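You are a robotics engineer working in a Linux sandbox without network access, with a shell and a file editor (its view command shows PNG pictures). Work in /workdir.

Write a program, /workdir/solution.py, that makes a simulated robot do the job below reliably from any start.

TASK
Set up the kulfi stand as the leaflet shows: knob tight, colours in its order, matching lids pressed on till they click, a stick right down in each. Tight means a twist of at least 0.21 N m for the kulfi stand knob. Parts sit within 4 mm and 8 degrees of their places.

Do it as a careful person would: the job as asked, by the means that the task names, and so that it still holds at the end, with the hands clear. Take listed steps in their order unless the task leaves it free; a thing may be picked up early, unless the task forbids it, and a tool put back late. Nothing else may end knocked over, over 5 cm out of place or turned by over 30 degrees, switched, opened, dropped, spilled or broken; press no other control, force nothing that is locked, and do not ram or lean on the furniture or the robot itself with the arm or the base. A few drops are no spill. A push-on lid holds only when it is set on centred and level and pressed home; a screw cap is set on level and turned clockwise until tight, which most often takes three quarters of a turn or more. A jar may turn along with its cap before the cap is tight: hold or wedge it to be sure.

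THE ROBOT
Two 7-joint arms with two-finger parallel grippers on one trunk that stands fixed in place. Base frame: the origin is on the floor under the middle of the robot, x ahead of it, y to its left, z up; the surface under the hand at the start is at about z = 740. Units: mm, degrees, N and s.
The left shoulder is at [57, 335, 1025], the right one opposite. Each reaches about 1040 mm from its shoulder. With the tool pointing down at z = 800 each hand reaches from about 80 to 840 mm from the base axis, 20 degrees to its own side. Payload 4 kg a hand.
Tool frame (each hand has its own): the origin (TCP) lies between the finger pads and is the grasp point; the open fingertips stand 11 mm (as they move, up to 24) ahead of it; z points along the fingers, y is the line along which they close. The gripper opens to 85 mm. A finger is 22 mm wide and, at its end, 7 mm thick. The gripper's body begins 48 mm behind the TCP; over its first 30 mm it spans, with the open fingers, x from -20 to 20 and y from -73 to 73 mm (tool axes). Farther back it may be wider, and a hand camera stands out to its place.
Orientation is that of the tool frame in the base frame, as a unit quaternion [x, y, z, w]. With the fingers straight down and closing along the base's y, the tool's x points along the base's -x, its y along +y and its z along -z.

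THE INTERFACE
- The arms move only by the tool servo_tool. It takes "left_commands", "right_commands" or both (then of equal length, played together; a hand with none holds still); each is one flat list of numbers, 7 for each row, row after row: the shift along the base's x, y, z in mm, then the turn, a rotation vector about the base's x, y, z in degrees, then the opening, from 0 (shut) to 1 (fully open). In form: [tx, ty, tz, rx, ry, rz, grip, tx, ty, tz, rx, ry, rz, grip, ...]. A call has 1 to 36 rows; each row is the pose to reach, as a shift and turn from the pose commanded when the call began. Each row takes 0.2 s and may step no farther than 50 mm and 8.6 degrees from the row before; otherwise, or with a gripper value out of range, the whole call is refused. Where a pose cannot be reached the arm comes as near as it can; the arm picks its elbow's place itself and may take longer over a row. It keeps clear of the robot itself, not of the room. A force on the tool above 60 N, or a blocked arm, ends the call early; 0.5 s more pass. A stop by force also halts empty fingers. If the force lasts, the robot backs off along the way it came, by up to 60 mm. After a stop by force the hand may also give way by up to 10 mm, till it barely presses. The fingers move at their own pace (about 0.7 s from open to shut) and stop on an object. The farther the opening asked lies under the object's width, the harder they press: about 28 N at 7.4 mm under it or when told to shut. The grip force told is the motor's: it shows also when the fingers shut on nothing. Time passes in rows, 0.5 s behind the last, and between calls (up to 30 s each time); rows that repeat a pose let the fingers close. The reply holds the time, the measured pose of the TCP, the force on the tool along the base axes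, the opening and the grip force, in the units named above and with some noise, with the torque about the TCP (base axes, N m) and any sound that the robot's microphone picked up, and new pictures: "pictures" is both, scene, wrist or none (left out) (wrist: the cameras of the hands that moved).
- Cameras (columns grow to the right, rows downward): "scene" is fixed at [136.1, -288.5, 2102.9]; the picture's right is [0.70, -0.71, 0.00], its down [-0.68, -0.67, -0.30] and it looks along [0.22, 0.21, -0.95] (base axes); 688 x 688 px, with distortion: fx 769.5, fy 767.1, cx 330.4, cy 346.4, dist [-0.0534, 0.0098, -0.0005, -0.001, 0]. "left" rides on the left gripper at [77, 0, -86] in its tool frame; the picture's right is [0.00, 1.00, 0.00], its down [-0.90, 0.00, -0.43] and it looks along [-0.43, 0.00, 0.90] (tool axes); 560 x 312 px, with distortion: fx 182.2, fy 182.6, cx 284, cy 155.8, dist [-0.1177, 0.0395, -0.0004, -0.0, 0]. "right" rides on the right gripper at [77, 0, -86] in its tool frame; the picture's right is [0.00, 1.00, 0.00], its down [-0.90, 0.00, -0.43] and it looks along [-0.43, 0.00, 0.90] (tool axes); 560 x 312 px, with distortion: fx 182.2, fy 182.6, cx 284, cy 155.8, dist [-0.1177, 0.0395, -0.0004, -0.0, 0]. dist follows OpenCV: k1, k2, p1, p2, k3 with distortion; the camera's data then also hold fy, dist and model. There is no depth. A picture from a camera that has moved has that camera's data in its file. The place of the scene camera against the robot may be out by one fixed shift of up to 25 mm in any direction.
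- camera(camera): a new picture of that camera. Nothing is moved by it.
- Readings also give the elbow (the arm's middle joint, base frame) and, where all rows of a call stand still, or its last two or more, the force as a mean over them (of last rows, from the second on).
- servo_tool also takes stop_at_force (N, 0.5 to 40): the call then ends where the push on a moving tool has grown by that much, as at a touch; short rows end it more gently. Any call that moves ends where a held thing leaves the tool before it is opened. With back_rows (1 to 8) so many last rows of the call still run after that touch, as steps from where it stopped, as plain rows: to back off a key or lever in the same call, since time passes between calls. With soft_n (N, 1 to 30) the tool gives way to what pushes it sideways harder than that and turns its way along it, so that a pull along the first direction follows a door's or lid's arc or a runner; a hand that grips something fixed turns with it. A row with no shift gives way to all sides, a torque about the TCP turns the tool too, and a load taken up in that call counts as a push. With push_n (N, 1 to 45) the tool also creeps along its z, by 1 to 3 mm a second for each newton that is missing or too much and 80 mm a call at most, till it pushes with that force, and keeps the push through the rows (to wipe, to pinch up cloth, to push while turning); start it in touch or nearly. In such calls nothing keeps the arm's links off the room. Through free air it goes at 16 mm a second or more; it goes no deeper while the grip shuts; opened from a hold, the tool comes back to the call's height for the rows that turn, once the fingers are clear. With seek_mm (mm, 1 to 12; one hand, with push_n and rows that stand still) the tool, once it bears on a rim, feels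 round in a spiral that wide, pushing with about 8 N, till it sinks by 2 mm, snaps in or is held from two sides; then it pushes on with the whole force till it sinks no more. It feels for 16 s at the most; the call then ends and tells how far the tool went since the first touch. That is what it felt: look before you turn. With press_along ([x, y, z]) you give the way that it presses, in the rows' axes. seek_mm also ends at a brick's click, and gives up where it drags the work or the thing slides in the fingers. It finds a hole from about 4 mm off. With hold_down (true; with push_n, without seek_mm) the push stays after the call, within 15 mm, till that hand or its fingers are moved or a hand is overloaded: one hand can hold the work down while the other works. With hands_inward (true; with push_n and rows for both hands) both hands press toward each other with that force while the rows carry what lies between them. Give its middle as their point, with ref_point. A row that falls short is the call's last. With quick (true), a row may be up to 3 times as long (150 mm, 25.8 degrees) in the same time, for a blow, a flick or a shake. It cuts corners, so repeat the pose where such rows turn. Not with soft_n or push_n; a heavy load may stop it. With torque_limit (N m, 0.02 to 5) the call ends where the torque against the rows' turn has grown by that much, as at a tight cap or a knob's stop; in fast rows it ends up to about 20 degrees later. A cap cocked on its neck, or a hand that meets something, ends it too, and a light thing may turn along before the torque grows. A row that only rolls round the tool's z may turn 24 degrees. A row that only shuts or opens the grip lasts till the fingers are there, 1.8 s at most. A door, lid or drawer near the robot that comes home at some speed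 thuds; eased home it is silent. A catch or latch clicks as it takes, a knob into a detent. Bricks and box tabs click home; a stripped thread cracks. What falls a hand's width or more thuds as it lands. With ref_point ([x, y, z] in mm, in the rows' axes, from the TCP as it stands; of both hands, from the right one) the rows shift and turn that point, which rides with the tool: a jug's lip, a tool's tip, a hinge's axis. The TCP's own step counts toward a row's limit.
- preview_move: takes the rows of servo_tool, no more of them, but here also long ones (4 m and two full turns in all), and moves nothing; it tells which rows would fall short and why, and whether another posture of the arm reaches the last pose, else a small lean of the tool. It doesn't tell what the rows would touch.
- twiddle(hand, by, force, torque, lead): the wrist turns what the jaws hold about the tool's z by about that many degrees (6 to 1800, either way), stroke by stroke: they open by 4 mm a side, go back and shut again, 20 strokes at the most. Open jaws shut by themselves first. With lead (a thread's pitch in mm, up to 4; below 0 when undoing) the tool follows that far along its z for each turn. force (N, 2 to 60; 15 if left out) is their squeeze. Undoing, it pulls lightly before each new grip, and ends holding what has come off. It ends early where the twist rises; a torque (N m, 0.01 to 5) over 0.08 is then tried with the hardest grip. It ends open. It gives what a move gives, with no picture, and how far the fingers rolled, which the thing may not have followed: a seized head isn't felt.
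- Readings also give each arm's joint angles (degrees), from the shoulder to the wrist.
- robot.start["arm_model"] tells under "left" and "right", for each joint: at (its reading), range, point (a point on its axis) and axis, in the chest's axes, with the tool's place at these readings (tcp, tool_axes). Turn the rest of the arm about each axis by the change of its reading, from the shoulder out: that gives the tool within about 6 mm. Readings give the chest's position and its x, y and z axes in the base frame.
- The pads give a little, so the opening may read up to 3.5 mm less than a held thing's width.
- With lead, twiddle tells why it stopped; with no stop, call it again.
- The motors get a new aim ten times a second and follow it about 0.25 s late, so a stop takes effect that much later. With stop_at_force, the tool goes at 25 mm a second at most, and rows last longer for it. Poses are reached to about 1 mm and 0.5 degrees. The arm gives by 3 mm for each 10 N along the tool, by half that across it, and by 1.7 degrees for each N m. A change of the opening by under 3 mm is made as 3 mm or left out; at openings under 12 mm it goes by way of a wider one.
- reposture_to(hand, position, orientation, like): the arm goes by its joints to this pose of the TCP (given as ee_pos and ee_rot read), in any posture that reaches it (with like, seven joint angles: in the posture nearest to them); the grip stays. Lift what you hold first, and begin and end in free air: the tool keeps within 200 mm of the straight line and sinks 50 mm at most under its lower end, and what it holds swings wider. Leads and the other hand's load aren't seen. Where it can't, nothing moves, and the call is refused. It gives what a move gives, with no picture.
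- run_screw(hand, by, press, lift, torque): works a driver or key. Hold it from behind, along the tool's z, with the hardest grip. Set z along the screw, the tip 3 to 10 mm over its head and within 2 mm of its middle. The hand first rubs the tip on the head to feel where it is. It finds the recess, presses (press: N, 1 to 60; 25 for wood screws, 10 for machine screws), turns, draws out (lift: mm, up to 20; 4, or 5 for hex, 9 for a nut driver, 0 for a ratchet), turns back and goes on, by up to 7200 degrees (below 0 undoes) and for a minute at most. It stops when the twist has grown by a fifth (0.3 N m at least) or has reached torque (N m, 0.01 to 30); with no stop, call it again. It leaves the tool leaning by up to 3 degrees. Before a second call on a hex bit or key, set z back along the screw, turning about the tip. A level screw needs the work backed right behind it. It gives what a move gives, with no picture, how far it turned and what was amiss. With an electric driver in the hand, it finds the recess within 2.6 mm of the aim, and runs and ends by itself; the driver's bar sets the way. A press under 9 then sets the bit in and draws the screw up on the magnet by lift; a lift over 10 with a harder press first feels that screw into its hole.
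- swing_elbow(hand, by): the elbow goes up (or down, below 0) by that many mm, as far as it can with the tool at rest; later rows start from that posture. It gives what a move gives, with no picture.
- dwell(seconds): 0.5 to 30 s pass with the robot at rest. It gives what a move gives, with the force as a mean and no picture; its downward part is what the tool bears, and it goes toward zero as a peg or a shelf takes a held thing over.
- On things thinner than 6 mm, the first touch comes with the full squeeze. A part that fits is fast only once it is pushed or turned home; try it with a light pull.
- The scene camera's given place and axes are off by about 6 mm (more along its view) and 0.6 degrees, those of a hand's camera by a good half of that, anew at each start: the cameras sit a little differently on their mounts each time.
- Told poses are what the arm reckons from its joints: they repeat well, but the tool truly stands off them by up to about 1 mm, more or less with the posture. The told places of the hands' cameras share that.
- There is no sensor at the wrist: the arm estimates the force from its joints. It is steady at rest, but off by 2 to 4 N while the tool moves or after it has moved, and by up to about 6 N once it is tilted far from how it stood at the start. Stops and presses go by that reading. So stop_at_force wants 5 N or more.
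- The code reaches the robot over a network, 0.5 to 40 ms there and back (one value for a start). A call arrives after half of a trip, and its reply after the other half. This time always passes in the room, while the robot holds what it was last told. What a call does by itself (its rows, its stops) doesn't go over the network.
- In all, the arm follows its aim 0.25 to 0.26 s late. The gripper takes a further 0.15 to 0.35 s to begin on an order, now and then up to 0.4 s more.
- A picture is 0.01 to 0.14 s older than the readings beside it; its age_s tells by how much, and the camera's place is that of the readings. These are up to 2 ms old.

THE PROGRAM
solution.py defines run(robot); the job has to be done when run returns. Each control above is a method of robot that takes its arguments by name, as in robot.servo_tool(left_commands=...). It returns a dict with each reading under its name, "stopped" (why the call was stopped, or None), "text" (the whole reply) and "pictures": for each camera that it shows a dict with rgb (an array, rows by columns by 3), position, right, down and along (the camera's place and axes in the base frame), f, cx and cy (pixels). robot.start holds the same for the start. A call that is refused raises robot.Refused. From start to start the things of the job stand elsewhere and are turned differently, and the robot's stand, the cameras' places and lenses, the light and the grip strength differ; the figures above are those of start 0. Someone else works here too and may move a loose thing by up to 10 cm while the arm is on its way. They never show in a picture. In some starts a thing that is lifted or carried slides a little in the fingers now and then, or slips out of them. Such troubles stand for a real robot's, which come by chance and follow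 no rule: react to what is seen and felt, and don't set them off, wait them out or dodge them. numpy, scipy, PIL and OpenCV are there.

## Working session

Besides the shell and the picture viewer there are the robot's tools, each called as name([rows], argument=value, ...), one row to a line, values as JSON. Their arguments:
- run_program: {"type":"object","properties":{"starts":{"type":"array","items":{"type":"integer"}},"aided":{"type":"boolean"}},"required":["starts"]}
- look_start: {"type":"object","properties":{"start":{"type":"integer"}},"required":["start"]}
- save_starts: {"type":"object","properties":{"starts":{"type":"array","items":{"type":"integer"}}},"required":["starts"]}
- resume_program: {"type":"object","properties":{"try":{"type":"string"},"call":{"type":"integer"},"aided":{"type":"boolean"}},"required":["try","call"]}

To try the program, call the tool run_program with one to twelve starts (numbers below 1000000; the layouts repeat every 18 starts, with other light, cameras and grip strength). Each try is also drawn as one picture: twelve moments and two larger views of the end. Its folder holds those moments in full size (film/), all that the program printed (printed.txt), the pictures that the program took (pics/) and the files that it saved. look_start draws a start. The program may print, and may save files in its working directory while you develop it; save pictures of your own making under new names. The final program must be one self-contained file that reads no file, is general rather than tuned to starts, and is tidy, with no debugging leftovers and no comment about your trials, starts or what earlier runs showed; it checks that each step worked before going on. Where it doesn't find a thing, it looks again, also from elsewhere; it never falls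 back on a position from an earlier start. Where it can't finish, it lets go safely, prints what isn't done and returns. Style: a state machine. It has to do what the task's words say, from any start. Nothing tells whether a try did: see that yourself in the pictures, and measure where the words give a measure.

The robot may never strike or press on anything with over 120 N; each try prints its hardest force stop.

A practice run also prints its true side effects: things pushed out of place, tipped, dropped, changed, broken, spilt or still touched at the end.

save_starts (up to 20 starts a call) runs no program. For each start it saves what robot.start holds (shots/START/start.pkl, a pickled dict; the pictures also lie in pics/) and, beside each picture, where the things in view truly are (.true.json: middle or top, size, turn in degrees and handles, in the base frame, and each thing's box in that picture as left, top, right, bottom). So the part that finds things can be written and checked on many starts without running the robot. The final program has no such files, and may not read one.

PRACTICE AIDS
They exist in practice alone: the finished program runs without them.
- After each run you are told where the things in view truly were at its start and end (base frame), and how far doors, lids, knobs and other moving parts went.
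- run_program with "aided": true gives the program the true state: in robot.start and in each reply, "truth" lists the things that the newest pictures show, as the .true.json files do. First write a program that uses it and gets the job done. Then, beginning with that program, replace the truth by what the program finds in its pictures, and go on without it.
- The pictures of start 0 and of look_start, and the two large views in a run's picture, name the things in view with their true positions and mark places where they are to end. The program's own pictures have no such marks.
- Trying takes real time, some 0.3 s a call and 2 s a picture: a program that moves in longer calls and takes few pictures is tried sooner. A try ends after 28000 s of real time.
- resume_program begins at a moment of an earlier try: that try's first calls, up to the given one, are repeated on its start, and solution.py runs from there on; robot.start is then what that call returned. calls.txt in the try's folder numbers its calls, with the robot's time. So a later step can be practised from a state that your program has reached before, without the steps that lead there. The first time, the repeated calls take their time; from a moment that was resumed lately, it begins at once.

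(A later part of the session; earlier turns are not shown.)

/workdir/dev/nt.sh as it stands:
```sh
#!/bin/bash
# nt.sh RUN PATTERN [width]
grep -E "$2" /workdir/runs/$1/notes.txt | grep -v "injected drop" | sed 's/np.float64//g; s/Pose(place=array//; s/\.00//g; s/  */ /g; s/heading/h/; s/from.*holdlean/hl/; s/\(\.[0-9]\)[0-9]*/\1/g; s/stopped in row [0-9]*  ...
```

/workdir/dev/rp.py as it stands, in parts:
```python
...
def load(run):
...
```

run_program(starts=[59,60,61,62,63,64,65,66], aided=true)

```text
start 59: the program ran to its end; ended at 1596 s after 933 calls; force stops 0; side effects: none; picture: runs/027_start59/film.png
truly, at the start (base frame, mm): kulfi stand middle [446.0, 80.0, 780.0], turned -91.0 degrees; holed kulfi plate middle [568.0, 344.0, 748.0], turned 172.0 degrees; filled kulfi mould middle [321.0, 328.0, 782.0], turned 3.0 degrees; kulfi stick middle [599.0, -1.0, 813.0], turned -81.0 degrees; filled kulfi mould middle [398.0, 469.0, 782.0], turned 118.0 degrees; kulfi stick middle [607.0, -41.0, 813.0], turned -81.0 degrees; filled kulfi mould middle [389.0, 353.0, 782.0], turned 88.0 degrees; kulfi stick middle [611.0, -80.0, 813.0], turned -81.0 degrees; filled kulfi mould middle [246.0, 326.0, 782.0], turned -90.0 degrees; kulfi stick middle [619.0, -120.0, 813.0], turned -81.0 degrees; filled kulfi mould middle [380.0, 241.0, 782.0], turned -56.0 degrees; kulfi stick middle [625.0, -159.0, 813.0], turned -81.0 degrees; filled kulfi mould middle [273.0, 188.0, 782.0], turned -136.0 degrees; kulfi stick middle [630.0, -199.0, 813.0], turned -81.0 degrees; kulfi stand knob middle [264.0, 117.0, 753.0], turned 157.0 degrees; kulfi mould lid middle [301.0, -275.0, 749.0], turned 122.0 degrees
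truly, at the end (base frame, mm): kulfi stand middle [447.0, 79.0, 780.0], turned -91.0 degrees; holed kulfi plate middle [447.0, 79.0, 801.0], turned -151.0 degrees; filled kulfi mould middle [445.0, 17.0, 790.0], turned -59.0 degrees; kulfi stick middle [501.0, 108.0, 829.0], turned -75.0 degrees; filled kulfi mould middle [393.0, 111.0, 790.0], turned 47.0 degrees; kulfi stick middle [445.0, 17.0, 829.0], turned 64.0 degrees; filled kulfi mould middle [392.0, 49.0, 790.0], turned 85.0 degrees; kulfi stick middle [447.0, 140.0, 829.0], turned -85.0 degrees; filled kulfi mould middle [448.0, 141.0, 790.0], turned -124.0 degrees; kulfi stick middle [552.0, 39.0, 764.0], turned -19.0 degrees; filled kulfi mould middle [541.0, 2.0, 759.0], turned -15.0 degrees; kulfi stick middle [392.0, 48.0, 829.0], turned -161.0 degrees; filled kulfi mould middle [500.0, 109.0, 790.0], turned -159.0 degrees; kulfi stick middle [393.0, 111.0, 829.0], turned -79.0 degrees; kulfi stand knob middle [447.0, 79.0, 828.0], turned -101.0 degrees; kulfi mould lid middle [445.0, 17.0, 833.0], turned 91.0 degrees
222 PLACE: injected drop
312 PLACE: injected drop
988 PLACE: injected drop
1144 PLACE: injected drop
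1596 the kulfi stand is set up

start 60: the program ran to its end; ended at 1650 s after 966 calls; force stops 0; side effects: none; picture: runs/027_start60/film.png
truly, at the start (base frame, mm): kulfi stand middle [563.0, -74.0, 780.0], turned -94.0 degrees; holed kulfi plate middle [613.0, 226.0, 748.0], turned -136.0 degrees; filled kulfi mould middle [355.0, -76.0, 782.0], turned -96.0 degrees; kulfi stick middle [675.0, -219.0, 813.0], turned -74.0 degrees; filled kulfi mould middle [398.0, 149.0, 782.0], turned 69.0 degrees; kulfi stick middle [688.0, -258.0, 813.0], turned -74.0 degrees; filled kulfi mould middle [378.0, 235.0, 782.0], turned -11.0 degrees; kulfi stick middle [697.0, -296.0, 813.0], turned -74.0 degrees; filled kulfi mould middle [444.0, 217.0, 782.0], turned -90.0 degrees; kulfi stick middle [710.0, -335.0, 813.0], turned -74.0 degrees; filled kulfi mould middle [415.0, 51.0, 782.0], turned -109.0 degrees; kulfi stick middle [720.0, -374.0, 813.0], turned -74.0 degrees; filled kulfi mould middle [569.0, 59.0, 782.0], turned -89.0 degrees; kulfi stick middle [729.0, -412.0, 813.0], turned -74.0 degrees; kulfi stand knob middle [421.0, -93.0, 753.0], turned -143.0 degrees; kulfi mould lid middle [398.0, -400.0, 749.0], turned 105.0 degrees
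truly, at the end (base frame, mm): kulfi stand middle [563.0, -75.0, 780.0], turned -94.0 degrees; holed kulfi plate middle [563.0, -75.0, 800.0], turned -153.0 degrees; filled kulfi mould middle [567.0, -13.0, 791.0], turned -126.0 degrees; kulfi stick middle [511.0, -42.0, 829.0], turned -43.0 degrees; filled kulfi mould middle [511.0, -42.0, 790.0], turned 165.0 degrees; kulfi stick middle [618.0, -47.0, 829.0], turned -61.0 degrees; filled kulfi mould middle [507.0, -103.0, 790.0], turned -51.0 degrees; kulfi stick middle [565.0, -460.0, 743.0], turned 150.0 degrees; filled kulfi mould middle [560.0, -137.0, 790.0], turned -89.0 degrees; kulfi stick middle [567.0, -12.0, 829.0], turned -62.0 degrees; filled kulfi mould middle [614.0, -109.0, 790.0], turned -108.0 degrees; kulfi stick middle [507.0, -103.0, 829.0], turned -124.0 degrees; filled kulfi mould middle [619.0, -47.0, 790.0], turned -91.0 degrees; kulfi stick middle [614.0, -109.0, 829.0], turned -76.0 degrees; kulfi stand knob middle [563.0, -75.0, 828.0], turned -40.0 degrees; kulfi mould lid middle [560.0, -137.0, 833.0], turned 37.0 degrees
220 FETCH: the mould slipped out of the fingers
436 FETCH: the mould slipped out of the fingers
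646 PLACE: injected drop
891 PLACE: injected drop
994 PLACE: injected drop
1132 PLACE: injected drop
1547 SET_ASIDE: injected drop
un
    Job(Logged(robot)).run()
    ~~~~~~~~~~~~~~~~~~~~~~^^
  File "solution.py", line 1354, in run
    state = actions[state]() if self.entries[state] <= PATIENCE else State.GIVE_UP
            ~~~~~~~~~~~~~~^^
  File "solution.py", line 1786, in survey
    views = self.look_round()
  File "solution.py", line 1505, in look_round
    views.append(hand.view())
                 ~~~~~~~~~^^
  File "solution.py", line 1000, in view
    picture = self.robot.camera(camera=self.name)['pictures'][self.name]
              ~~~~~~~~~~~~~~~~~^^^^^^^^^^^^^^^^^^
  File "solution.py", line 2011, in call
    if CLOCK[0] > CAP[0]: raise TimeoutError
                          ^^^^^^^^^^^^^^^^^^
TimeoutError

start 61: the program ran to its end; ended at 1650 s after 1009 calls; force stops 0; side effects: none; picture: runs/027_start61/film.png
truly, at the start (base frame, mm): kulfi stand middle [625.0, 29.0, 780.0], turned -91.0 degrees; holed kulfi plate middle [698.0, 335.0, 748.0], turned 84.0 degrees; filled kulfi mould middle [408.0, 106.0, 782.0], turned 22.0 degrees; kulfi stick middle [697.0, -132.0, 813.0], turned -61.0 degrees; filled kulfi mould middle [563.0, 414.0, 782.0], turned -180.0 degrees; kulfi stick middle [718.0, -167.0, 813.0], turned -61.0 degrees; filled kulfi mould middle [431.0, 184.0, 782.0], turned -113.0 degrees; kulfi stick middle [736.0, -202.0, 813.0], turned -61.0 degrees; filled kulfi mould middle [431.0, 341.0, 782.0], turned 163.0 degrees; kulfi stick middle [757.0, -237.0, 813.0], turned -61.0 degrees; filled kulfi mould middle [439.0, 269.0, 782.0], turned 39.0 degrees; kulfi stick middle [776.0, -271.0, 813.0],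 turned -61.0 degrees; filled kulfi mould middle [573.0, 170.0, 782.0], turned -83.0 degrees; kulfi stick middle [794.0, -307.0, 813.0], turned -61.0 degrees; kulfi stand knob middle [420.0, -4.0, 753.0], turned 107.0 degrees; kulfi mould lid middle [485.0, -274.0, 749.0], turned -58.0 degrees
truly, at the end (base frame, mm): kulfi stand middle [625.0, 29.0, 780.0], turned -91.0 degrees; holed kulfi plate middle [624.0, 29.0, 800.0], turned 89.0 degrees; filled kulfi mould middle [625.0, 91.0, 790.0], turned 11.0 degrees; kulfi stick middle [678.0, 60.0, 829.0], turned -49.0 degrees; filled kulfi mould middle [570.0, 61.0, 790.0], turned -130.0 degrees; kulfi stick middle [676.0, -101.0, 743.0], turned 90.0 degrees; kulfi stick middle [624.0, 91.0, 829.0], turned -60.0 degrees; filled kulfi mould middle [622.0, -33.0, 790.0], turned 165.0 degrees; kulfi stick middle [678.0, -2.0, 829.0], turned -59.0 degrees; filled kulfi mould middle [678.0, -3.0, 790.0], turned 20.0 degrees; kulfi stick middle [570.0, -2.0, 829.0], turned -123.0 degrees; filled kulfi mould middle [678.0, 59.0, 790.0], turned 155.0 degrees; kulfi stick middle [570.0, 60.0, 829.0], turned -64.0 degrees; kulfi stand knob middle [625.0, 29.0, 828.0], turned -156.0 degrees; kulfi mould lid middle [622.0, -33.0, 833.0], turned 14.0 degrees; kulfi mould lid middle [678.0, -3.0, 833.0], turned -69.0 degrees
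168 PLACE: injected drop
325 PLACE: injected drop
775 PLACE: injected drop
907 PLACE: injected drop
1181 FETCH: the stick could not be taken
1244 FETCH: the stick could not be taken
1306 FETCH: the stick could not be taken
1366 FETCH: the stick could not be taken
1426 FETCH: the stick could not be taken
1489 FETCH: the stick could not be taken
1555 FETCH: the stick slipped out of the fingers
1616 FETCH: the stick could not be taken
n(thing)
                                                                     ~~~~~~~~~~~~~~~^^^^^^^
  File "solution.py", line 1558, in track_down
    found = self.table.make_out(thing, self.look_closely(place), place)
                                       ~~~~~~~~~~~~~~~~~^^^^^^^
  File "solution.py", line 1549, in look_closely
    views.append(hand.view())
                 ~~~~~~~~~^^
  File "solution.py", line 1000, in view
    picture = self.robot.camera(camera=self.name)['pictures'][self.name]
              ~~~~~~~~~~~~~~~~~^^^^^^^^^^^^^^^^^^
  File "solution.py", line 2011, in call
    if CLOCK[0] > CAP[0]: raise TimeoutError
                          ^^^^^^^^^^^^^^^^^^
TimeoutError

start 62: the program ran to its end; ended at 1297 s after 840 calls; force stops 0; side effects: none; picture: runs/027_start62/film.png
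truly, at the start (base frame, mm): kulfi stand middle [620.0, -20.0, 780.0], turned -90.0 degrees; holed kulfi plate middle [702.0, 201.0, 748.0], turned -100.0 degrees; filled kulfi mould middle [462.0, 66.0, 782.0], turned -111.0 degrees; kulfi stick middle [727.0, -224.0, 813.0], turned -100.0 degrees; filled kulfi mould middle [441.0, 377.0, 782.0], turned -133.0 degrees; kulfi stick middle [722.0, -264.0, 813.0], turned -100.0 degrees; filled kulfi mould middle [468.0, 263.0, 782.0], turned 5.0 degrees; kulfi stick middle [714.0, -303.0, 813.0], turned -100.0 degrees; filled kulfi mould middle [555.0, 400.0, 782.0], turned -20.0 degrees; kulfi stick middle [708.0, -343.0, 813.0], turned -100.0 degrees; filled kulfi mould middle [473.0, -18.0, 782.0], turned 103.0 degrees; kulfi stick middle [702.0, -383.0, 813.0], turned -100.0 degrees; filled kulfi mould middle [446.0, 187.0, 782.0], turned 82.0 degrees; kulfi stick middle [693.0, -421.0, 813.0], turned -100.0 degrees; kulfi stand knob middle [407.0, -31.0, 753.0], turned -86.0 degrees; kulfi mould lid middle [423.0, -366.0, 749.0], turned 15.0 degrees
truly, at the end (base frame, mm): kulfi stand middle [620.0, -21.0, 780.0], turned -90.0 degrees; holed kulfi plate middle [620.0, -21.0, 800.0], turned -91.0 degrees; filled kulfi mould middle [622.0, 41.0, 790.0], turned -110.0 degrees; kulfi stick middle [674.0, 9.0, 829.0], turned -92.0 degrees; filled kulfi mould middle [568.0, 11.0, 790.0], turned -84.0 degrees; kulfi stick middle [674.0, -53.0, 829.0], turned -102.0 degrees; filled kulfi mould middle [566.0, -52.0, 790.0], turned -90.0 degrees; kulfi stick middle [622.0, 41.0, 829.0], turned -93.0 degrees; filled kulfi mould middle [619.0, -83.0, 790.0], turned 9.0 degrees; kulfi stick middle [619.0, -84.0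, 829.0], turned -111.0 degrees; filled kulfi mould middle [674.0, -53.0, 790.0], turned 34.0 degrees; kulfi stick middle [568.0, 11.0, 829.0], turned -103.0 degrees; filled kulfi mould middle [675.0, 9.0, 790.0], turned 80.0 degrees; kulfi stick middle [567.0, -52.0, 829.0], turned -77.0 degrees; kulfi stand knob middle [620.0, -21.0, 828.0], turned 25.0 degrees; kulfi mould lid middle [619.0, -83.0, 833.0], turned 23.0 degrees
149 PLACE: injected drop
246 FETCH: the mould slipped out of the fingers
494 FETCH: the mould slipped out of the fingers
771 PLACE: injected drop
838 FETCH: the lid could not be taken
1200 PLACE: the stick slipped out of the fingers
1297 the kulfi stand is set up

start 63: the program ran to its end; ended at 1652 s after 990 calls; force stops 0; side effects: ku stick is still touched; picture: runs/027_start63/film.png
truly, at the start (base frame, mm): kulfi stand middle [542.0, -34.0, 780.0], turned -82.0 degrees; holed kulfi plate middle [613.0, 256.0, 748.0], turned -86.0 degrees; filled kulfi mould middle [381.0, -57.0, 782.0], turned -129.0 degrees; kulfi stick middle [607.0, -203.0, 813.0], turned -79.0 degrees; filled kulfi mould middle [415.0, 114.0, 782.0], turned -22.0 degrees; kulfi stick middle [617.0, -243.0, 813.0], turned -79.0 degrees; filled kulfi mould middle [433.0, 187.0, 782.0], turned 27.0 degrees; kulfi stick middle [623.0, -282.0, 813.0], turned -79.0 degrees; filled kulfi mould middle [324.0, 99.0, 782.0], turned -40.0 degrees; kulfi stick middle [633.0, -321.0, 813.0], turned -79.0 degrees; filled kulfi mould middle [342.0, 219.0, 782.0], turned -24.0 degrees; kulfi stick middle [640.0, -360.0, 813.0], turned -79.0 degrees; filled kulfi mould middle [337.0, 312.0, 782.0], turned 170.0 degrees; kulfi stick middle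 [647.0, -399.0, 813.0], turned -79.0 degrees; kulfi stand knob middle [343.0, -144.0, 753.0], turned -52.0 degrees; kulfi mould lid middle [501.0, -453.0, 749.0], turned -127.0 degrees
truly, at the end (base frame, mm): kulfi stand middle [545.0, -33.0, 780.0], turned -82.0 degrees; holed kulfi plate middle [544.0, -33.0, 800.0], turned -83.0 degrees; kulfi stick middle [594.0, 5.0, 829.0], turned -79.0 degrees; filled kulfi mould middle [602.0, -57.0, 790.0], turned -1.0 degrees; kulfi stick middle [495.0, -71.0, 829.0], turned -71.0 degrees; filled kulfi mould middle [594.0, 5.0, 790.0], turned 38.0 degrees; kulfi stick middle [602.0, -57.0, 829.0], turned -78.0 degrees; filled kulfi mould middle [552.0, -94.0, 790.0], turned -16.0 degrees; kulfi stick middle [498.0, -471.0, 743.0], turned -30.0 degrees; kulfi stick middle [536.0, 28.0, 829.0], turned -74.0 degrees; kulfi stick middle [552.0, -95.0, 829.0], turned -78.0 degrees; kulfi stand knob middle [545.0, -33.0, 828.0], turned 44.0 degrees; kulfi mould lid middle [552.0, -94.0, 833.0], turned -119.0 degrees; kulfi mould lid middle [602.0, -57.0, 833.0], turned -30.0 degrees; kulfi mould lid middle [594.0, 5.0, 833.0], turned -120.0 degrees; kulfi mould lid middle [536.0, 28.0, 833.0], turned -37.0 degrees
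244 FETCH: the mould slipped out of the fingers
340 PLACE: injected drop
407 SET_ASIDE: the mould slipped out of the fingers
628 PLACE: the lid slipped out of the fingers
746 PLACE: injected drop
990 FETCH: injected drop
1206 PLACE: injected drop
1308 FETCH: the stick could not be taken
1430 FETCH: the stick could not be taken
1579 SET_ASIDE: injected drop
 "solution.py", line 997, in release
    self.grip(max(opening, 24))
    ~~~~~~~~~^^^^^^^^^^^^^^^^^^
  File "solution.py", line 991, in grip
    self.send([[0, 0, 0, 0, 0, 0, opening]])
    ~~~~~~~~~^^^^^^^^^^^^^^^^^^^^^^^^^^^^^^^
  File "solution.py", line 2081, in send
    return _send(self, rows, **options)
  File "solution.py", line 947, in send
    self.reply = self.robot.servo_tool(**{f'{self.name}_commands': rows.ravel().tolist()}, **options)
                 ~~~~~~~~~~~~~~~~~~~~~^^^^^^^^^^^^^^^^^^^^^^^^^^^^^^^^^^^^^^^^^^^^^^^^^^^^^^^^^^^^^^^
  File "solution.py", line 2011, in call
    if CLOCK[0] > CAP[0]: raise TimeoutError
                          ^^^^^^^^^^^^^^^^^^
TimeoutError

start 64: the program ran to its end; ended at 1654 s after 994 calls; force stops 0; side effects: none; picture: runs/027_start64/film.png
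truly, at the start (base frame, mm): kulfi stand middle [562.0, -52.0, 780.0], turned -89.0 degrees; holed kulfi plate middle [675.0, 164.0, 748.0], turned -92.0 degrees; filled kulfi mould middle [354.0, 19.0, 782.0], turned -90.0 degrees; kulfi stick middle [643.0, -259.0, 813.0], turned -81.0 degrees; filled kulfi mould middle [502.0, 134.0, 782.0], turned -103.0 degrees; kulfi stick middle [651.0, -298.0, 813.0], turned -81.0 degrees; filled kulfi mould middle [488.0, 240.0, 782.0], turned 144.0 degrees; kulfi stick middle [656.0, -338.0, 813.0], turned -81.0 degrees; filled kulfi mould middle [462.0, 318.0, 782.0], turned -13.0 degrees; kulfi stick middle [664.0, -377.0, 813.0], turned -81.0 degrees; filled kulfi mould middle [397.0, -94.0, 782.0], turned -116.0 degrees; kulfi stick middle [670.0, -417.0, 813.0], turned -81.0 degrees; filled kulfi mould middle [431.0, 148.0, 782.0], turned 30.0 degrees; kulfi stick middle [675.0, -456.0, 813.0], turned -81.0 degrees; kulfi stand knob middle [420.0, 9.0, 753.0], turned -14.0 degrees; kulfi mould lid middle [384.0, -388.0, 749.0], turned 53.0 degrees
truly, at the end (base frame, mm): kulfi stand middle [562.0, -51.0, 780.0], turned -89.0 degrees; holed kulfi plate middle [562.0, -51.0, 800.0], turned -89.0 degrees; filled kulfi mould middle [561.0, 10.0, 790.0], turned -89.0 degrees; kulfi stick middle [615.0, -19.0, 829.0], turned -82.0 degrees; kulfi stick middle [616.0, -80.0, 829.0], turned -76.0 degrees; filled kulfi mould middle [508.0, -82.0, 791.0], turned 31.0 degrees; kulfi stick middle [560.0, 11.0, 829.0], turned -75.0 degrees; filled kulfi mould middle [562.0, -113.0, 790.0], turned 28.0 degrees; kulfi stick middle [501.0, -241.0, 743.0], turned 31.0 degrees; filled kulfi mould middle [617.0, -81.0, 791.0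], turned -135.0 degrees; kulfi stick middle [562.0, -112.0, 829.0], turned -79.0 degrees; filled kulfi mould middle [615.0, -19.0, 790.0], turned 39.0 degrees; kulfi stick middle [510.0, -26.0, 831.0], turned -83.0 degrees; kulfi stand knob middle [562.0, -51.0, 828.0], turned 85.0 degrees; kulfi mould lid middle [562.0, -113.0, 833.0], turned 65.0 degrees; kulfi mould lid middle [510.0, -26.0, 835.0], turned -107.0 degrees
257 PLACE: injected drop
483 PLACE: injected drop
879 PLACE: injected drop
1023 FETCH: the stick could not be taken
1096 FETCH: the stick could not be taken
1164 FETCH: the stick could not be taken
1233 FETCH: the stick could not be taken
1301 FETCH: the stick could not be taken
1371 FETCH: the stick slipped out of the fingers
1436 FETCH: the stick could not be taken
1511 SET_ASIDE: injected drop
nv()).as_rotvec(degrees=True), opening]
    ~~~~~~~~~^^^^^^^^^^^^^^^^^^^^^^^^^^^^^^^^^^^^^^^^^^^^^^^^^^^^^^^^^^^^^^^^^^^^^^^^^^^^^^^^^^^^^
               for pose in chunk], **options)
               ^^^^^^^^^^^^^^^^^^^^^^^^^^^^^^
  File "solution.py", line 2081, in send
    return _send(self, rows, **options)
  File "solution.py", line 947, in send
    self.reply = self.robot.servo_tool(**{f'{self.name}_commands': rows.ravel().tolist()}, **options)
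                 ~~~~~~~~~~~~~~~~~~~~~^^^^^^^^^^^^^^^^^^^^^^^^^^^^^^^^^^^^^^^^^^^^^^^^^^^^^^^^^^^^^^^
  File "solution.py", line 2011, in call
    if CLOCK[0] > CAP[0]: raise TimeoutError
                          ^^^^^^^^^^^^^^^^^^
TimeoutError

start 65: the program ran to its end; ended at 1652 s after 1030 calls; force stops 0; side effects: none; picture: runs/027_start65/film.png
truly, at the start (base frame, mm): kulfi stand middle [570.0, 80.0, 780.0], turned -90.0 degrees; holed kulfi plate middle [679.0, 380.0, 748.0], turned -179.0 degrees; filled kulfi mould middle [411.0, 130.0, 782.0], turned 71.0 degrees; kulfi stick middle [669.0, -95.0, 813.0], turned -83.0 degrees; filled kulfi mould middle [515.0, 327.0, 782.0], turned -106.0 degrees; kulfi stick middle [675.0, -135.0, 813.0], turned -83.0 degrees; filled kulfi mould middle [378.0, 465.0, 782.0], turned 24.0 degrees; kulfi stick middle [678.0, -175.0, 813.0], turned -83.0 degrees; filled kulfi mould middle [443.0, 392.0, 782.0], turned -72.0 degrees; kulfi stick middle [685.0, -215.0, 813.0], turned -83.0 degrees; filled kulfi mould middle [328.0, 288.0, 782.0], turned -56.0 degrees; kulfi stick middle [689.0, -255.0, 813.0], turned -83.0 degrees; filled kulfi mould middle [528.0, 237.0, 782.0], turned -95.0 degrees; kulfi stick middle [692.0, -294.0, 813.0], turned -83.0 degrees; kulfi stand knob middle [413.0, 38.0, 753.0], turned 121.0 degrees; kulfi mould lid middle [395.0, -249.0, 749.0], turned -170.0 degrees
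truly, at the end (base frame, mm): kulfi stand middle [571.0, 79.0, 780.0], turned -90.0 degrees; holed kulfi plate middle [571.0, 79.0, 800.0], turned -151.0 degrees; filled kulfi mould middle [571.0, 141.0, 790.0], turned 66.0 degrees; kulfi stick middle [625.0, 109.0, 829.0], turned -90.0 degrees; filled kulfi mould middle [624.0, 47.0, 790.0], turned -27.0 degrees; kulfi stick middle [610.0, -36.0, 775.0], turned -112.0 degrees; filled kulfi mould middle [516.0, 49.0, 790.0], turned -114.0 degrees; kulfi stick middle [571.0, 141.0, 829.0], turned -54.0 degrees; filled kulfi mould middle [570.0, 17.0, 790.0], turned -92.0 degrees; kulfi stick middle [623.0, 47.0, 829.0], turned -74.0 degrees; kulfi stick middle [517.0, 111.0, 829.0], turned -84.0 degrees; filled kulfi mould middle [625.0, 110.0, 790.0], turned -95.0 degrees; kulfi stick middle [691.0, -296.0, 813.0], turned -66.0 degrees; kulfi stand knob middle [571.0, 79.0, 828.0], turned -138.0 degrees; kulfi mould lid middle [570.0, 17.0, 833.0], turned -180.0 degrees; kulfi mould lid middle [624.0, 47.0, 833.0], turned -159.0 degrees
189 PLACE: injected drop
258 FETCH: the mould slipped out of the fingers
912 PLACE: injected drop
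1066 PLACE: the mould slipped out of the fingers
1427 PLACE: injected drop
1612 FETCH: the stick slipped out of the fingers
n(thing)
                                                                     ~~~~~~~~~~~~~~~^^^^^^^
  File "solution.py", line 1558, in track_down
    found = self.table.make_out(thing, self.look_closely(place), place)
                                       ~~~~~~~~~~~~~~~~~^^^^^^^
  File "solution.py", line 1549, in look_closely
    views.append(hand.view())
                 ~~~~~~~~~^^
  File "solution.py", line 1000, in view
    picture = self.robot.camera(camera=self.name)['pictures'][self.name]
              ~~~~~~~~~~~~~~~~~^^^^^^^^^^^^^^^^^^
  File "solution.py", line 2011, in call
    if CLOCK[0] > CAP[0]: raise TimeoutError
                          ^^^^^^^^^^^^^^^^^^
TimeoutError

start 66: the program ran to its end; ended at 678 s after 450 calls; force stops 0; side effects: none; picture: runs/027_start66/film.png
truly, at the start (base frame, mm): kulfi stand middle [516.0, -40.0, 780.0], turned -95.0 degrees; holed kulfi plate middle [565.0, 188.0, 748.0], turned 22.0 degrees; filled kulfi mould middle [337.0, 41.0, 782.0], turned -45.0 degrees; kulfi stick middle [559.0, -284.0, 813.0], turned -59.0 degrees; filled kulfi mould middle [373.0, 145.0, 782.0], turned -32.0 degrees; kulfi stick middle [582.0, -318.0, 813.0], turned -59.0 degrees; filled kulfi mould middle [389.0, 248.0, 782.0], turned 122.0 degrees; kulfi stick middle [601.0, -352.0, 813.0], turned -59.0 degrees; filled kulfi mould middle [433.0, 360.0, 782.0], turned 129.0 degrees; kulfi stick middle [623.0, -386.0, 813.0], turned -59.0 degrees; filled kulfi mould middle [313.0, 287.0, 782.0], turned 167.0 degrees; kulfi stick middle [644.0, -420.0, 813.0], turned -59.0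 degrees; filled kulfi mould middle [282.0, -48.0, 782.0], turned 145.0 degrees; kulfi stick middle [663.0, -455.0, 813.0], turned -59.0 degrees; kulfi stand knob middle [355.0, -24.0, 753.0], turned 94.0 degrees; kulfi mould lid middle [345.0, -407.0, 749.0], turned 173.0 degrees
truly, at the end (base frame, mm): kulfi stand middle [517.0, -40.0, 780.0], turned -95.0 degrees; holed kulfi plate middle [517.0, -40.0, 800.0], turned 85.0 degrees; filled kulfi mould middle [337.0, 41.0, 782.0], turned -45.0 degrees; kulfi stick middle [559.0, -284.0, 813.0], turned -59.0 degrees; filled kulfi mould middle [373.0, 145.0, 782.0], turned -32.0 degrees; kulfi stick middle [582.0, -318.0, 813.0], turned -59.0 degrees; filled kulfi mould middle [389.0, 248.0, 782.0], turned 122.0 degrees; kulfi stick middle [601.0, -352.0, 813.0], turned -59.0 degrees; filled kulfi mould middle [433.0, 360.0, 782.0], turned 129.0 degrees; kulfi stick middle [623.0, -386.0, 813.0], turned -59.0 degrees; filled kulfi mould middle [313.0, 287.0, 782.0], turned 167.0 degrees; kulfi stick middle [644.0, -420.0, 813.0], turned -59.0 degrees; filled kulfi mould middle [282.0, -48.0, 782.0], turned 145.0 degrees; kulfi stick middle [663.0, -455.0, 813.0], turned -59.0 degrees; kulfi stand knob middle [485.0, 11.0, 764.0], turned 163.0 degrees; kulfi mould lid middle [345.0, -407.0, 749.0], turned 173.0 degrees
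95 PLACE: injected drop
178 a knob is not in sight
264 a knob is not in sight
382 FETCH: no pose is within reach
465 a knob is not in sight
561 a knob is not in sight
670 a knob is not in sight
678 not done: knob, mould 1, mould 2, mould 3, mould 4, mould 5, mould 6, lid 1, lid 2, lid 3, lid 4, lid 5, lid 6, stick 1, stick 2, stick 3, stick 4, stick 5, stick 6
```

```bash
cd /workdir/dev; ./nt.sh 027_start59 "INJECT|PRINT|FOUND|STOP|plan (mould|stick)|push stick|built mould 1|built lid 1|set down (mould|stick)" 170 | cut -c1-170 | awk 'NR>0' | head -70
```

```text
 135.5 #81 plan mould green READY to 1 cost 0.8 left lean 0 h -20 hl 0
 158.6 #95 set down mould left 0.5 err [0.4 0.4 ] F [-0.4 0.8 0.1] True
 161.1 #98 built mould 1 match 0.9 sup 0.9 g -0.0 off [-0.1 0.3 0. ] [498.7 48.2 748. ]
 161.1 #99 plan mould pink READY to 0 cost 1.6 left lean -5 h -30 hl -5
 182.2 #113 set down mould left 0.0 err [0.2 0.3] F [ 0. 1. -0.7] True
 184.7 #117 plan mould pink READY to 3 cost 1.5 left lean 0 h 0 hl 0
 206.8 #131 set down mould left 0.0 err [-0.4 0.5] F [0.4 2.2 1.1] True
 209.3 #135 plan mould yellow READY to 5 cost 1.7 left lean -5 h 0 hl -5
 221.5 #143 INJECT drop mould row 0 [401.1 265.4 939.9]
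 259.1 #170 FOUND mould yellow ASTRAY match 0.7 middle [339.2 304.1 758.0] yaw 168.4 tilt 84.6 TRUE [338.0, 304.0, 758.0] tilt 84 d [1.2 0.1 0.1]
 273.3 #174 plan mould green READY to 4 cost 2.3 left lean 0 h 20 hl 0
 295.3 #188 set down mould left 0.0 err [-0.4 0. ] F [-0.5 1. 1.4] True
 297.8 #192 plan mould yellow READY to 5 cost 3.6 left lean -20 h 0 hl -20
 311.5 #200 INJECT drop mould row 3 [394.3 241.2 939.6]
 344.3 #227 FOUND mould yellow ASTRAY match 0.8 middle [305. 294.8 758.5] yaw -170.6 tilt 85.5 TRUE [305.0, 295.0, 758.0] tilt 84 d [-0. -0.2 0.6]
 356.7 #239 FOUND mould yellow ASTRAY match 0.8 middle [351.4 386.6 758.2] yaw 158.0 tilt 85.0 TRUE [352.0, 387.0, 758.0] tilt 84 d [-0.5 -0.3 0.3]
 368.7 #242 plan mould yellow ASTRAY to ASIDE cost 7.9 left lean -20 h 10 hl -105.5
 434.0 #279 FOUND mould yellow ASTRAY match 0.8 middle [543.9 282.2 757.7] yaw -120.8 tilt 84.0 TRUE [544.0, 282.0, 758.0] tilt 84 d [-0.1 0.3 -0.2]
 454.8 #289 FOUND mould yellow ASTRAY match 0.8 middle [351.4 386.8 758.1] yaw 158.0 tilt 84.7 TRUE [352.0, 387.0, 758.0] tilt 84 d [-0.6 -0.2 0.1]
 460.6 #292 plan mould yellow ASTRAY to ASIDE cost -4.8 left lean 30 h 60 hl -54.0
 534.8 #330 FOUND mould yellow READY match 0.7 middle [545.7 360.2 782.5 ] yaw 0 tilt 0 TRUE [546.0, 360.0, 782.0] tilt 0 d [-0.3 0.3 0.5]
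 551.5 #340 FOUND mould yellow ASTRAY match 0.8 middle [351.2 386.4 758.1] yaw 157.9 tilt 84.8 TRUE [352.0, 387.0, 758.0] tilt 84 d [-0.7 -0.6 0.2]
 561.7 #343 plan mould yellow READY to 5 cost 1.7 left lean 0 h 0 hl 0
 583.9 #357 set down mould left 0.3 err [-1.1 2.1] F [-0.8 6.1 1.7] True
 586.8 #361 plan mould yellow ASTRAY to ASIDE cost 8.1 left lean -15 h -20 hl -99.8
 652.7 #398 FOUND mould yellow ASTRAY match 0.8 middle [555.2 276.5 757.8] yaw -118.6 tilt 84.3 TRUE [555.0, 276.0, 758.0] tilt 84 d [ 0.2 0.6 -0.1]
 663.8 #401 plan mould yellow ASTRAY to ASIDE cost -5.0 left lean 30 h 60 hl -54.3
 726.3 #439 FOUND mould yellow READY match 0.8 middle [405.1 300.6 782.5 ] yaw 0 tilt 0 TRUE [405.0, 300.0, 782.0] tilt 0 d [0.1 0.6 0.5]
 737.6 #442 plan mould yellow READY to 2 cost 1.5 left lean 0 h -10 hl 0
 758.9 #456 set down mould left 0.0 err [ 0.5 -0.0] F [1.6 0.6 0. ] True
 829.4 #512 built mould 1 match 0.9 sup 1 g 0.2 off [ 0.3 -0.0 0. ] [498.4 46.2 748. ]
 942.2 #588 plan stick cane READY to 0 cost 1.0 right lean 5 h 20 hl 5
 966.8 #606 set down stick left -0.2 err [ 0.4 -0.0] F [-1.5 0.4 2.2] True
 973.4 #612 push stick -0.4
 974.7 #614 plan stick cane READY to 5 cost 1.1 right lean 5 h 20 hl 5
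 987.4 #624 INJECT drop stick row 0 [ 554.7 -24.4 1024.9]
1021.9 #647 FOUND stick cane ASTRAY match 0.8 middle [563.7 19.1 791.3] yaw 121.8 tilt 82.9 TRUE [562.0, 20.0, 791.0] tilt 82 d [ 1.7 -0.9 0.4]
1046.4 #652 plan stick cane READY to 5 cost 2.1 right lean 5 h 20 hl 5
1070.5 #670 set down stick left -0.1 err [0.8 0.4] F [-1.3 0.5 2.6] True
1077.3 #676 push stick -0.3
1078.6 #678 plan stick cane READY to 1 cost 1.3 right lean 0 h 20 hl 0
1104.1 #691 built lid 1 match 0.9 sup 1 g -0.4 off [0.5 1.5 0. ] [498.9 46.5 823. ]
1106.7 #694 built lid 1 match 0.9 sup 0.9 g -0.6 off [-0.0 1.1 0. ] [498.3 46.1 823. ]
1112.8 #696 set down stick left -0.0 err [0.6 0.7] F [-1.1 -0.1 2.5] True
1120.0 #702 push stick -0.5
1121.4 #704 plan stick cane READY to 4 cost 1.6 right lean 0 h 60 hl 0
1143.7 #714 INJECT drop stick row 2 [ 556.4 -66.5 1022.3]
1183.2 #739 FOUND stick cane ASTRAY match 0.8 middle [529.7 -23.0 772.2] yaw 123.3 tilt 62.6 TRUE [529.0, -22.0, 772.0] tilt 62 d [ 0.7 -1.1 0.3]
1208.1 #750 FOUND stick cane ASTRAY match 0.8 middle [563.9 18.6 790.4] yaw 121.8 tilt 82.0 TRUE [563.0, 20.0, 791.0] tilt 82 d [ 1. -1.3 -0.6]
1235.7 #755 plan stick cane READY to 4 cost 2.5 right lean 0 h 10 hl 0
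1260.0 #773 set down stick left -0.3 err [0.2 0.5 ] F [-1.5 -0.2 1.1] True
1266.8 #779 push stick -0.5
1268.2 #781 plan stick cane ASTRAY to ASIDE cost 12.8 right lean -5 h -60 hl 112.4
1356.0 #819 FOUND stick cane ASTRAY match 0.8 middle [ 546.1 -380.2 742.7 ] yaw -79.8 tilt 90 TRUE [545.0, -379.0, 743.0] tilt 90 d [ 1.1 -1.3 -0.3]
1380.8 #832 FOUND stick cane ASTRAY match 0.8 middle [589.9 46.2 758.1] yaw -123.3 tilt 76.1 TRUE [590.0, 47.0, 757.0] tilt 104 d [-0. -0.7 1.2]
1388.7 #835 plan stick cane ASTRAY to 3 cost 0.9 left lean 60 h -90 hl -30
1440.0 #852 set down stick left -1.9 err [ 0.3 -0.7] F [-0.1 1.8 0. ] True
1447.2 #858 push stick -1.2
1448.5 #860 plan stick cane ASTRAY to ASIDE cost 5.9 left lean -15 h 60 hl 88.8
1526.8 #900 FOUND stick cane ASTRAY match 0.8 middle [548.0 380.0 742.7 ] yaw -99.9 tilt 90 TRUE [548.0, 380.0, 743.0] tilt 90 d [ 0. 0.1 -0.3]
1547.6 #905 plan stick cane ASTRAY to 2 cost 2.9 right lean 65 h 100 hl -25
1581.2 #923 set down stick left 0.4 err [ 0.8 -0.0] F [-1. 1.3 2.4] True
1588.3 #929 push stick -0.6
1596.0 #933 PRINT the kulfi stand is set up
```

```bash
cd /workdir/dev; awk '$1>1448' /workdir/runs/027_start59/notes.txt | sed 's/np.float64//g; s/Pose(place=array//; s/\.00//g; s/  */ /g' | cut -c1-200 | grep -v "check \|made out\|rack\|guesses" | head -50; python - <<'E'
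import pickle
LOG,SN=pickle.load(open('/workdir/runs/027_start59/log.pkl','rb'))
last=None
for i,(n,kw,r) in enumerate(LOG):
    if i>830 and isinstance(r,dict) and r.get('truth'):
        m=[(t['name'][-5:],t['centre'],t['tilt']) for t in r['truth'] if ('mould' in t['name'] or 'stick' in t['name']) and abs(t['centre'][0]-520)<45 and abs(t['centre'][1]-30)<45]
        if m!=last: print(i,r.get('time'),m)
        last=m
E
```

```text
right_elbow: [294.1, -132.0, 1313.1]
right joints allow a turn about the tool's z of: [160.0, -260.0]
the right tool went since the first touch: [3.1, 0.2, -3.6]
chest position: [-0.4, 0.2, 1024.8]
chest axes: [[1.0, 0.0, 002], [0.0, 1.0, 0.0], [-002, 0.0, 1.0]]
1448.5 #859 STATE FETCH 19 MB 327 cpu 196.25
1448.5 #860 plan stick cane ASTRAY to ASIDE cost 5.96 left lean -15 heading 60 from [555.25 -6.42 773.76] holdlean 88.88
1473.1 #864 grasp left -1.46 err [-0.35 -0.59 -1.46]
1474.7 #865 shut 5.20 29.5 [ 0.75 -0.19 -1.26]
1474.7 #866 lift [ 0. 0. 103.25]
1476.9 #867 STATE SET_ASIDE 19 MB 327 cpu 207.92
1476.9 #868 aside stick ([555.07, 430.83, 765.28]), heading=(80.0), lean=(-1.1173649661340619)) tilt 90
1484.5 #871 aside left -1.28
1492.7 #875 STATE SURVEY 19 MB 327 cpu 208.09
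1509.1 #888 stand 0.85 -0.20 [ 0.47 -0.08 0. ] [446.57 78.82 740. ]
1509.1 #888 stand yaw 27.04
1509.1 #888 STATE HUNT 19 MB 327 cpu 208.83
1515.8 #892 PREVIEW left hand would fall short: row 4, 5, 6, 7, 8 (row 4: joint 1, 6 at its end (1 is at the shoulder); short by 30.0 mm and 16.0 degrees; another posture of the arm reaches the last p
1515.8 #892 out of reach left 1.25 ([543.63, 502.75, 878.32]), heading=(-90.0), lean=np.int64(25))
1515.8 #893 PREVIEW left hand would fall short: row 4, 5, 6, 7, 8 (row 4: joint 1 at its end (1 is at the shoulder); short by 11.0 mm and 5.0 degrees; another posture of the arm reaches the last pose)
1515.8 #893 out of reach left 1.37 ([501.41, 494.99, 878.32]), heading=(-70.0), lean=np.int64(25))
1526.8 #900 FOUND stick cane ASTRAY match 0.88 middle [548.05 380.08 742.7 ] yaw -99.94 tilt 90 TRUE [548.0, 380.0, 743.0] tilt 90 d [ 0. 0.1 -0.3]
1537.9 #902 STATE FETCH 19 MB 327 cpu 212.87
1547.6 #905 plan stick cane ASTRAY to 2 cost 2.97 right lean 65 heading 100 from [559.26 444.1 742.7 ] holdlean -25
1561.2 #909 grasp left 0.14 err [-0.06 0.39 0.14]
1562.8 #910 shut 5.60 29.9 [-0.36 1.09 0.34]
1562.8 #911 lift [ 0. 0. 102.]
1565.0 #912 STATE PLACE 19 MB 327 cpu 221.07
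1569.1 #916 tip base nan slide nan [-1.73 2.28 0.8 ] world [376.33 216.34 901.05] TRUE [379.0, 191.0, 960.0] tilt 155 d [-2.7 25.3 6.1]
1572.9 #918 built lid 2 match 0.80 sup 0.86 g -0.33 off [ 0.92 -1.97 0. ] [444.3 14.94 823. ]
1575.1 #921 built lid 2 match 0.81 sup 0.97 g -0.30 off [ 1.3 -2.36 0. ] [444.67 14.55 823. ]
1581.2 #923 set down stick left 0.49 err [ 0.8 -0.01] F [-1. 1.3 2.4] True
1583.6 #925 STATE PUSH_STICK 19 MB 327 cpu 221.35
1588.3 #929 push stick -0.69
1596.0 #933 PRINT the kulfi stand is set up
831 1380.8 [('stick', [552.0, 39.0, 764.0], 82), ('mould', [541.0, 2.0, 759.0], 82)]
840 None [('stick', [552.0, 39.0, 764.0], 82), ('mould', [541.0, 2.0, 759.0], 82), ('d lid', [553.0, 42.0, 765.0], 82)]
847 None [('stick', [552.0, 39.0, 764.0], 82), ('mould', [541.0, 2.0, 759.0], 82)]
866 None [('stick', [552.0, 39.0, 764.0], 82), ('mould', [541.0, 2.0, 759.0], 82), ('d lid', [554.0, 42.0, 765.0], 82)]
880 None [('stick', [552.0, 39.0, 764.0], 82), ('mould', [541.0, 2.0, 759.0], 82)]
882 None [('stick', [552.0, 39.0, 764.0], 82), ('mould', [541.0, 2.0, 759.0], 82), ('d lid', [554.0, 42.0, 765.0], 82)]
886 None [('stick', [552.0, 39.0, 764.0], 82), ('mould', [541.0, 2.0, 759.0], 82)]
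888 None [('stick', [552.0, 39.0, 764.0], 82), ('mould', [541.0, 2.0, 759.0], 82), ('d lid', [554.0, 42.0, 765.0], 82)]
921 None [('stick', [552.0, 39.0, 764.0], 82), ('mould', [541.0, 2.0, 759.0], 82)]
```

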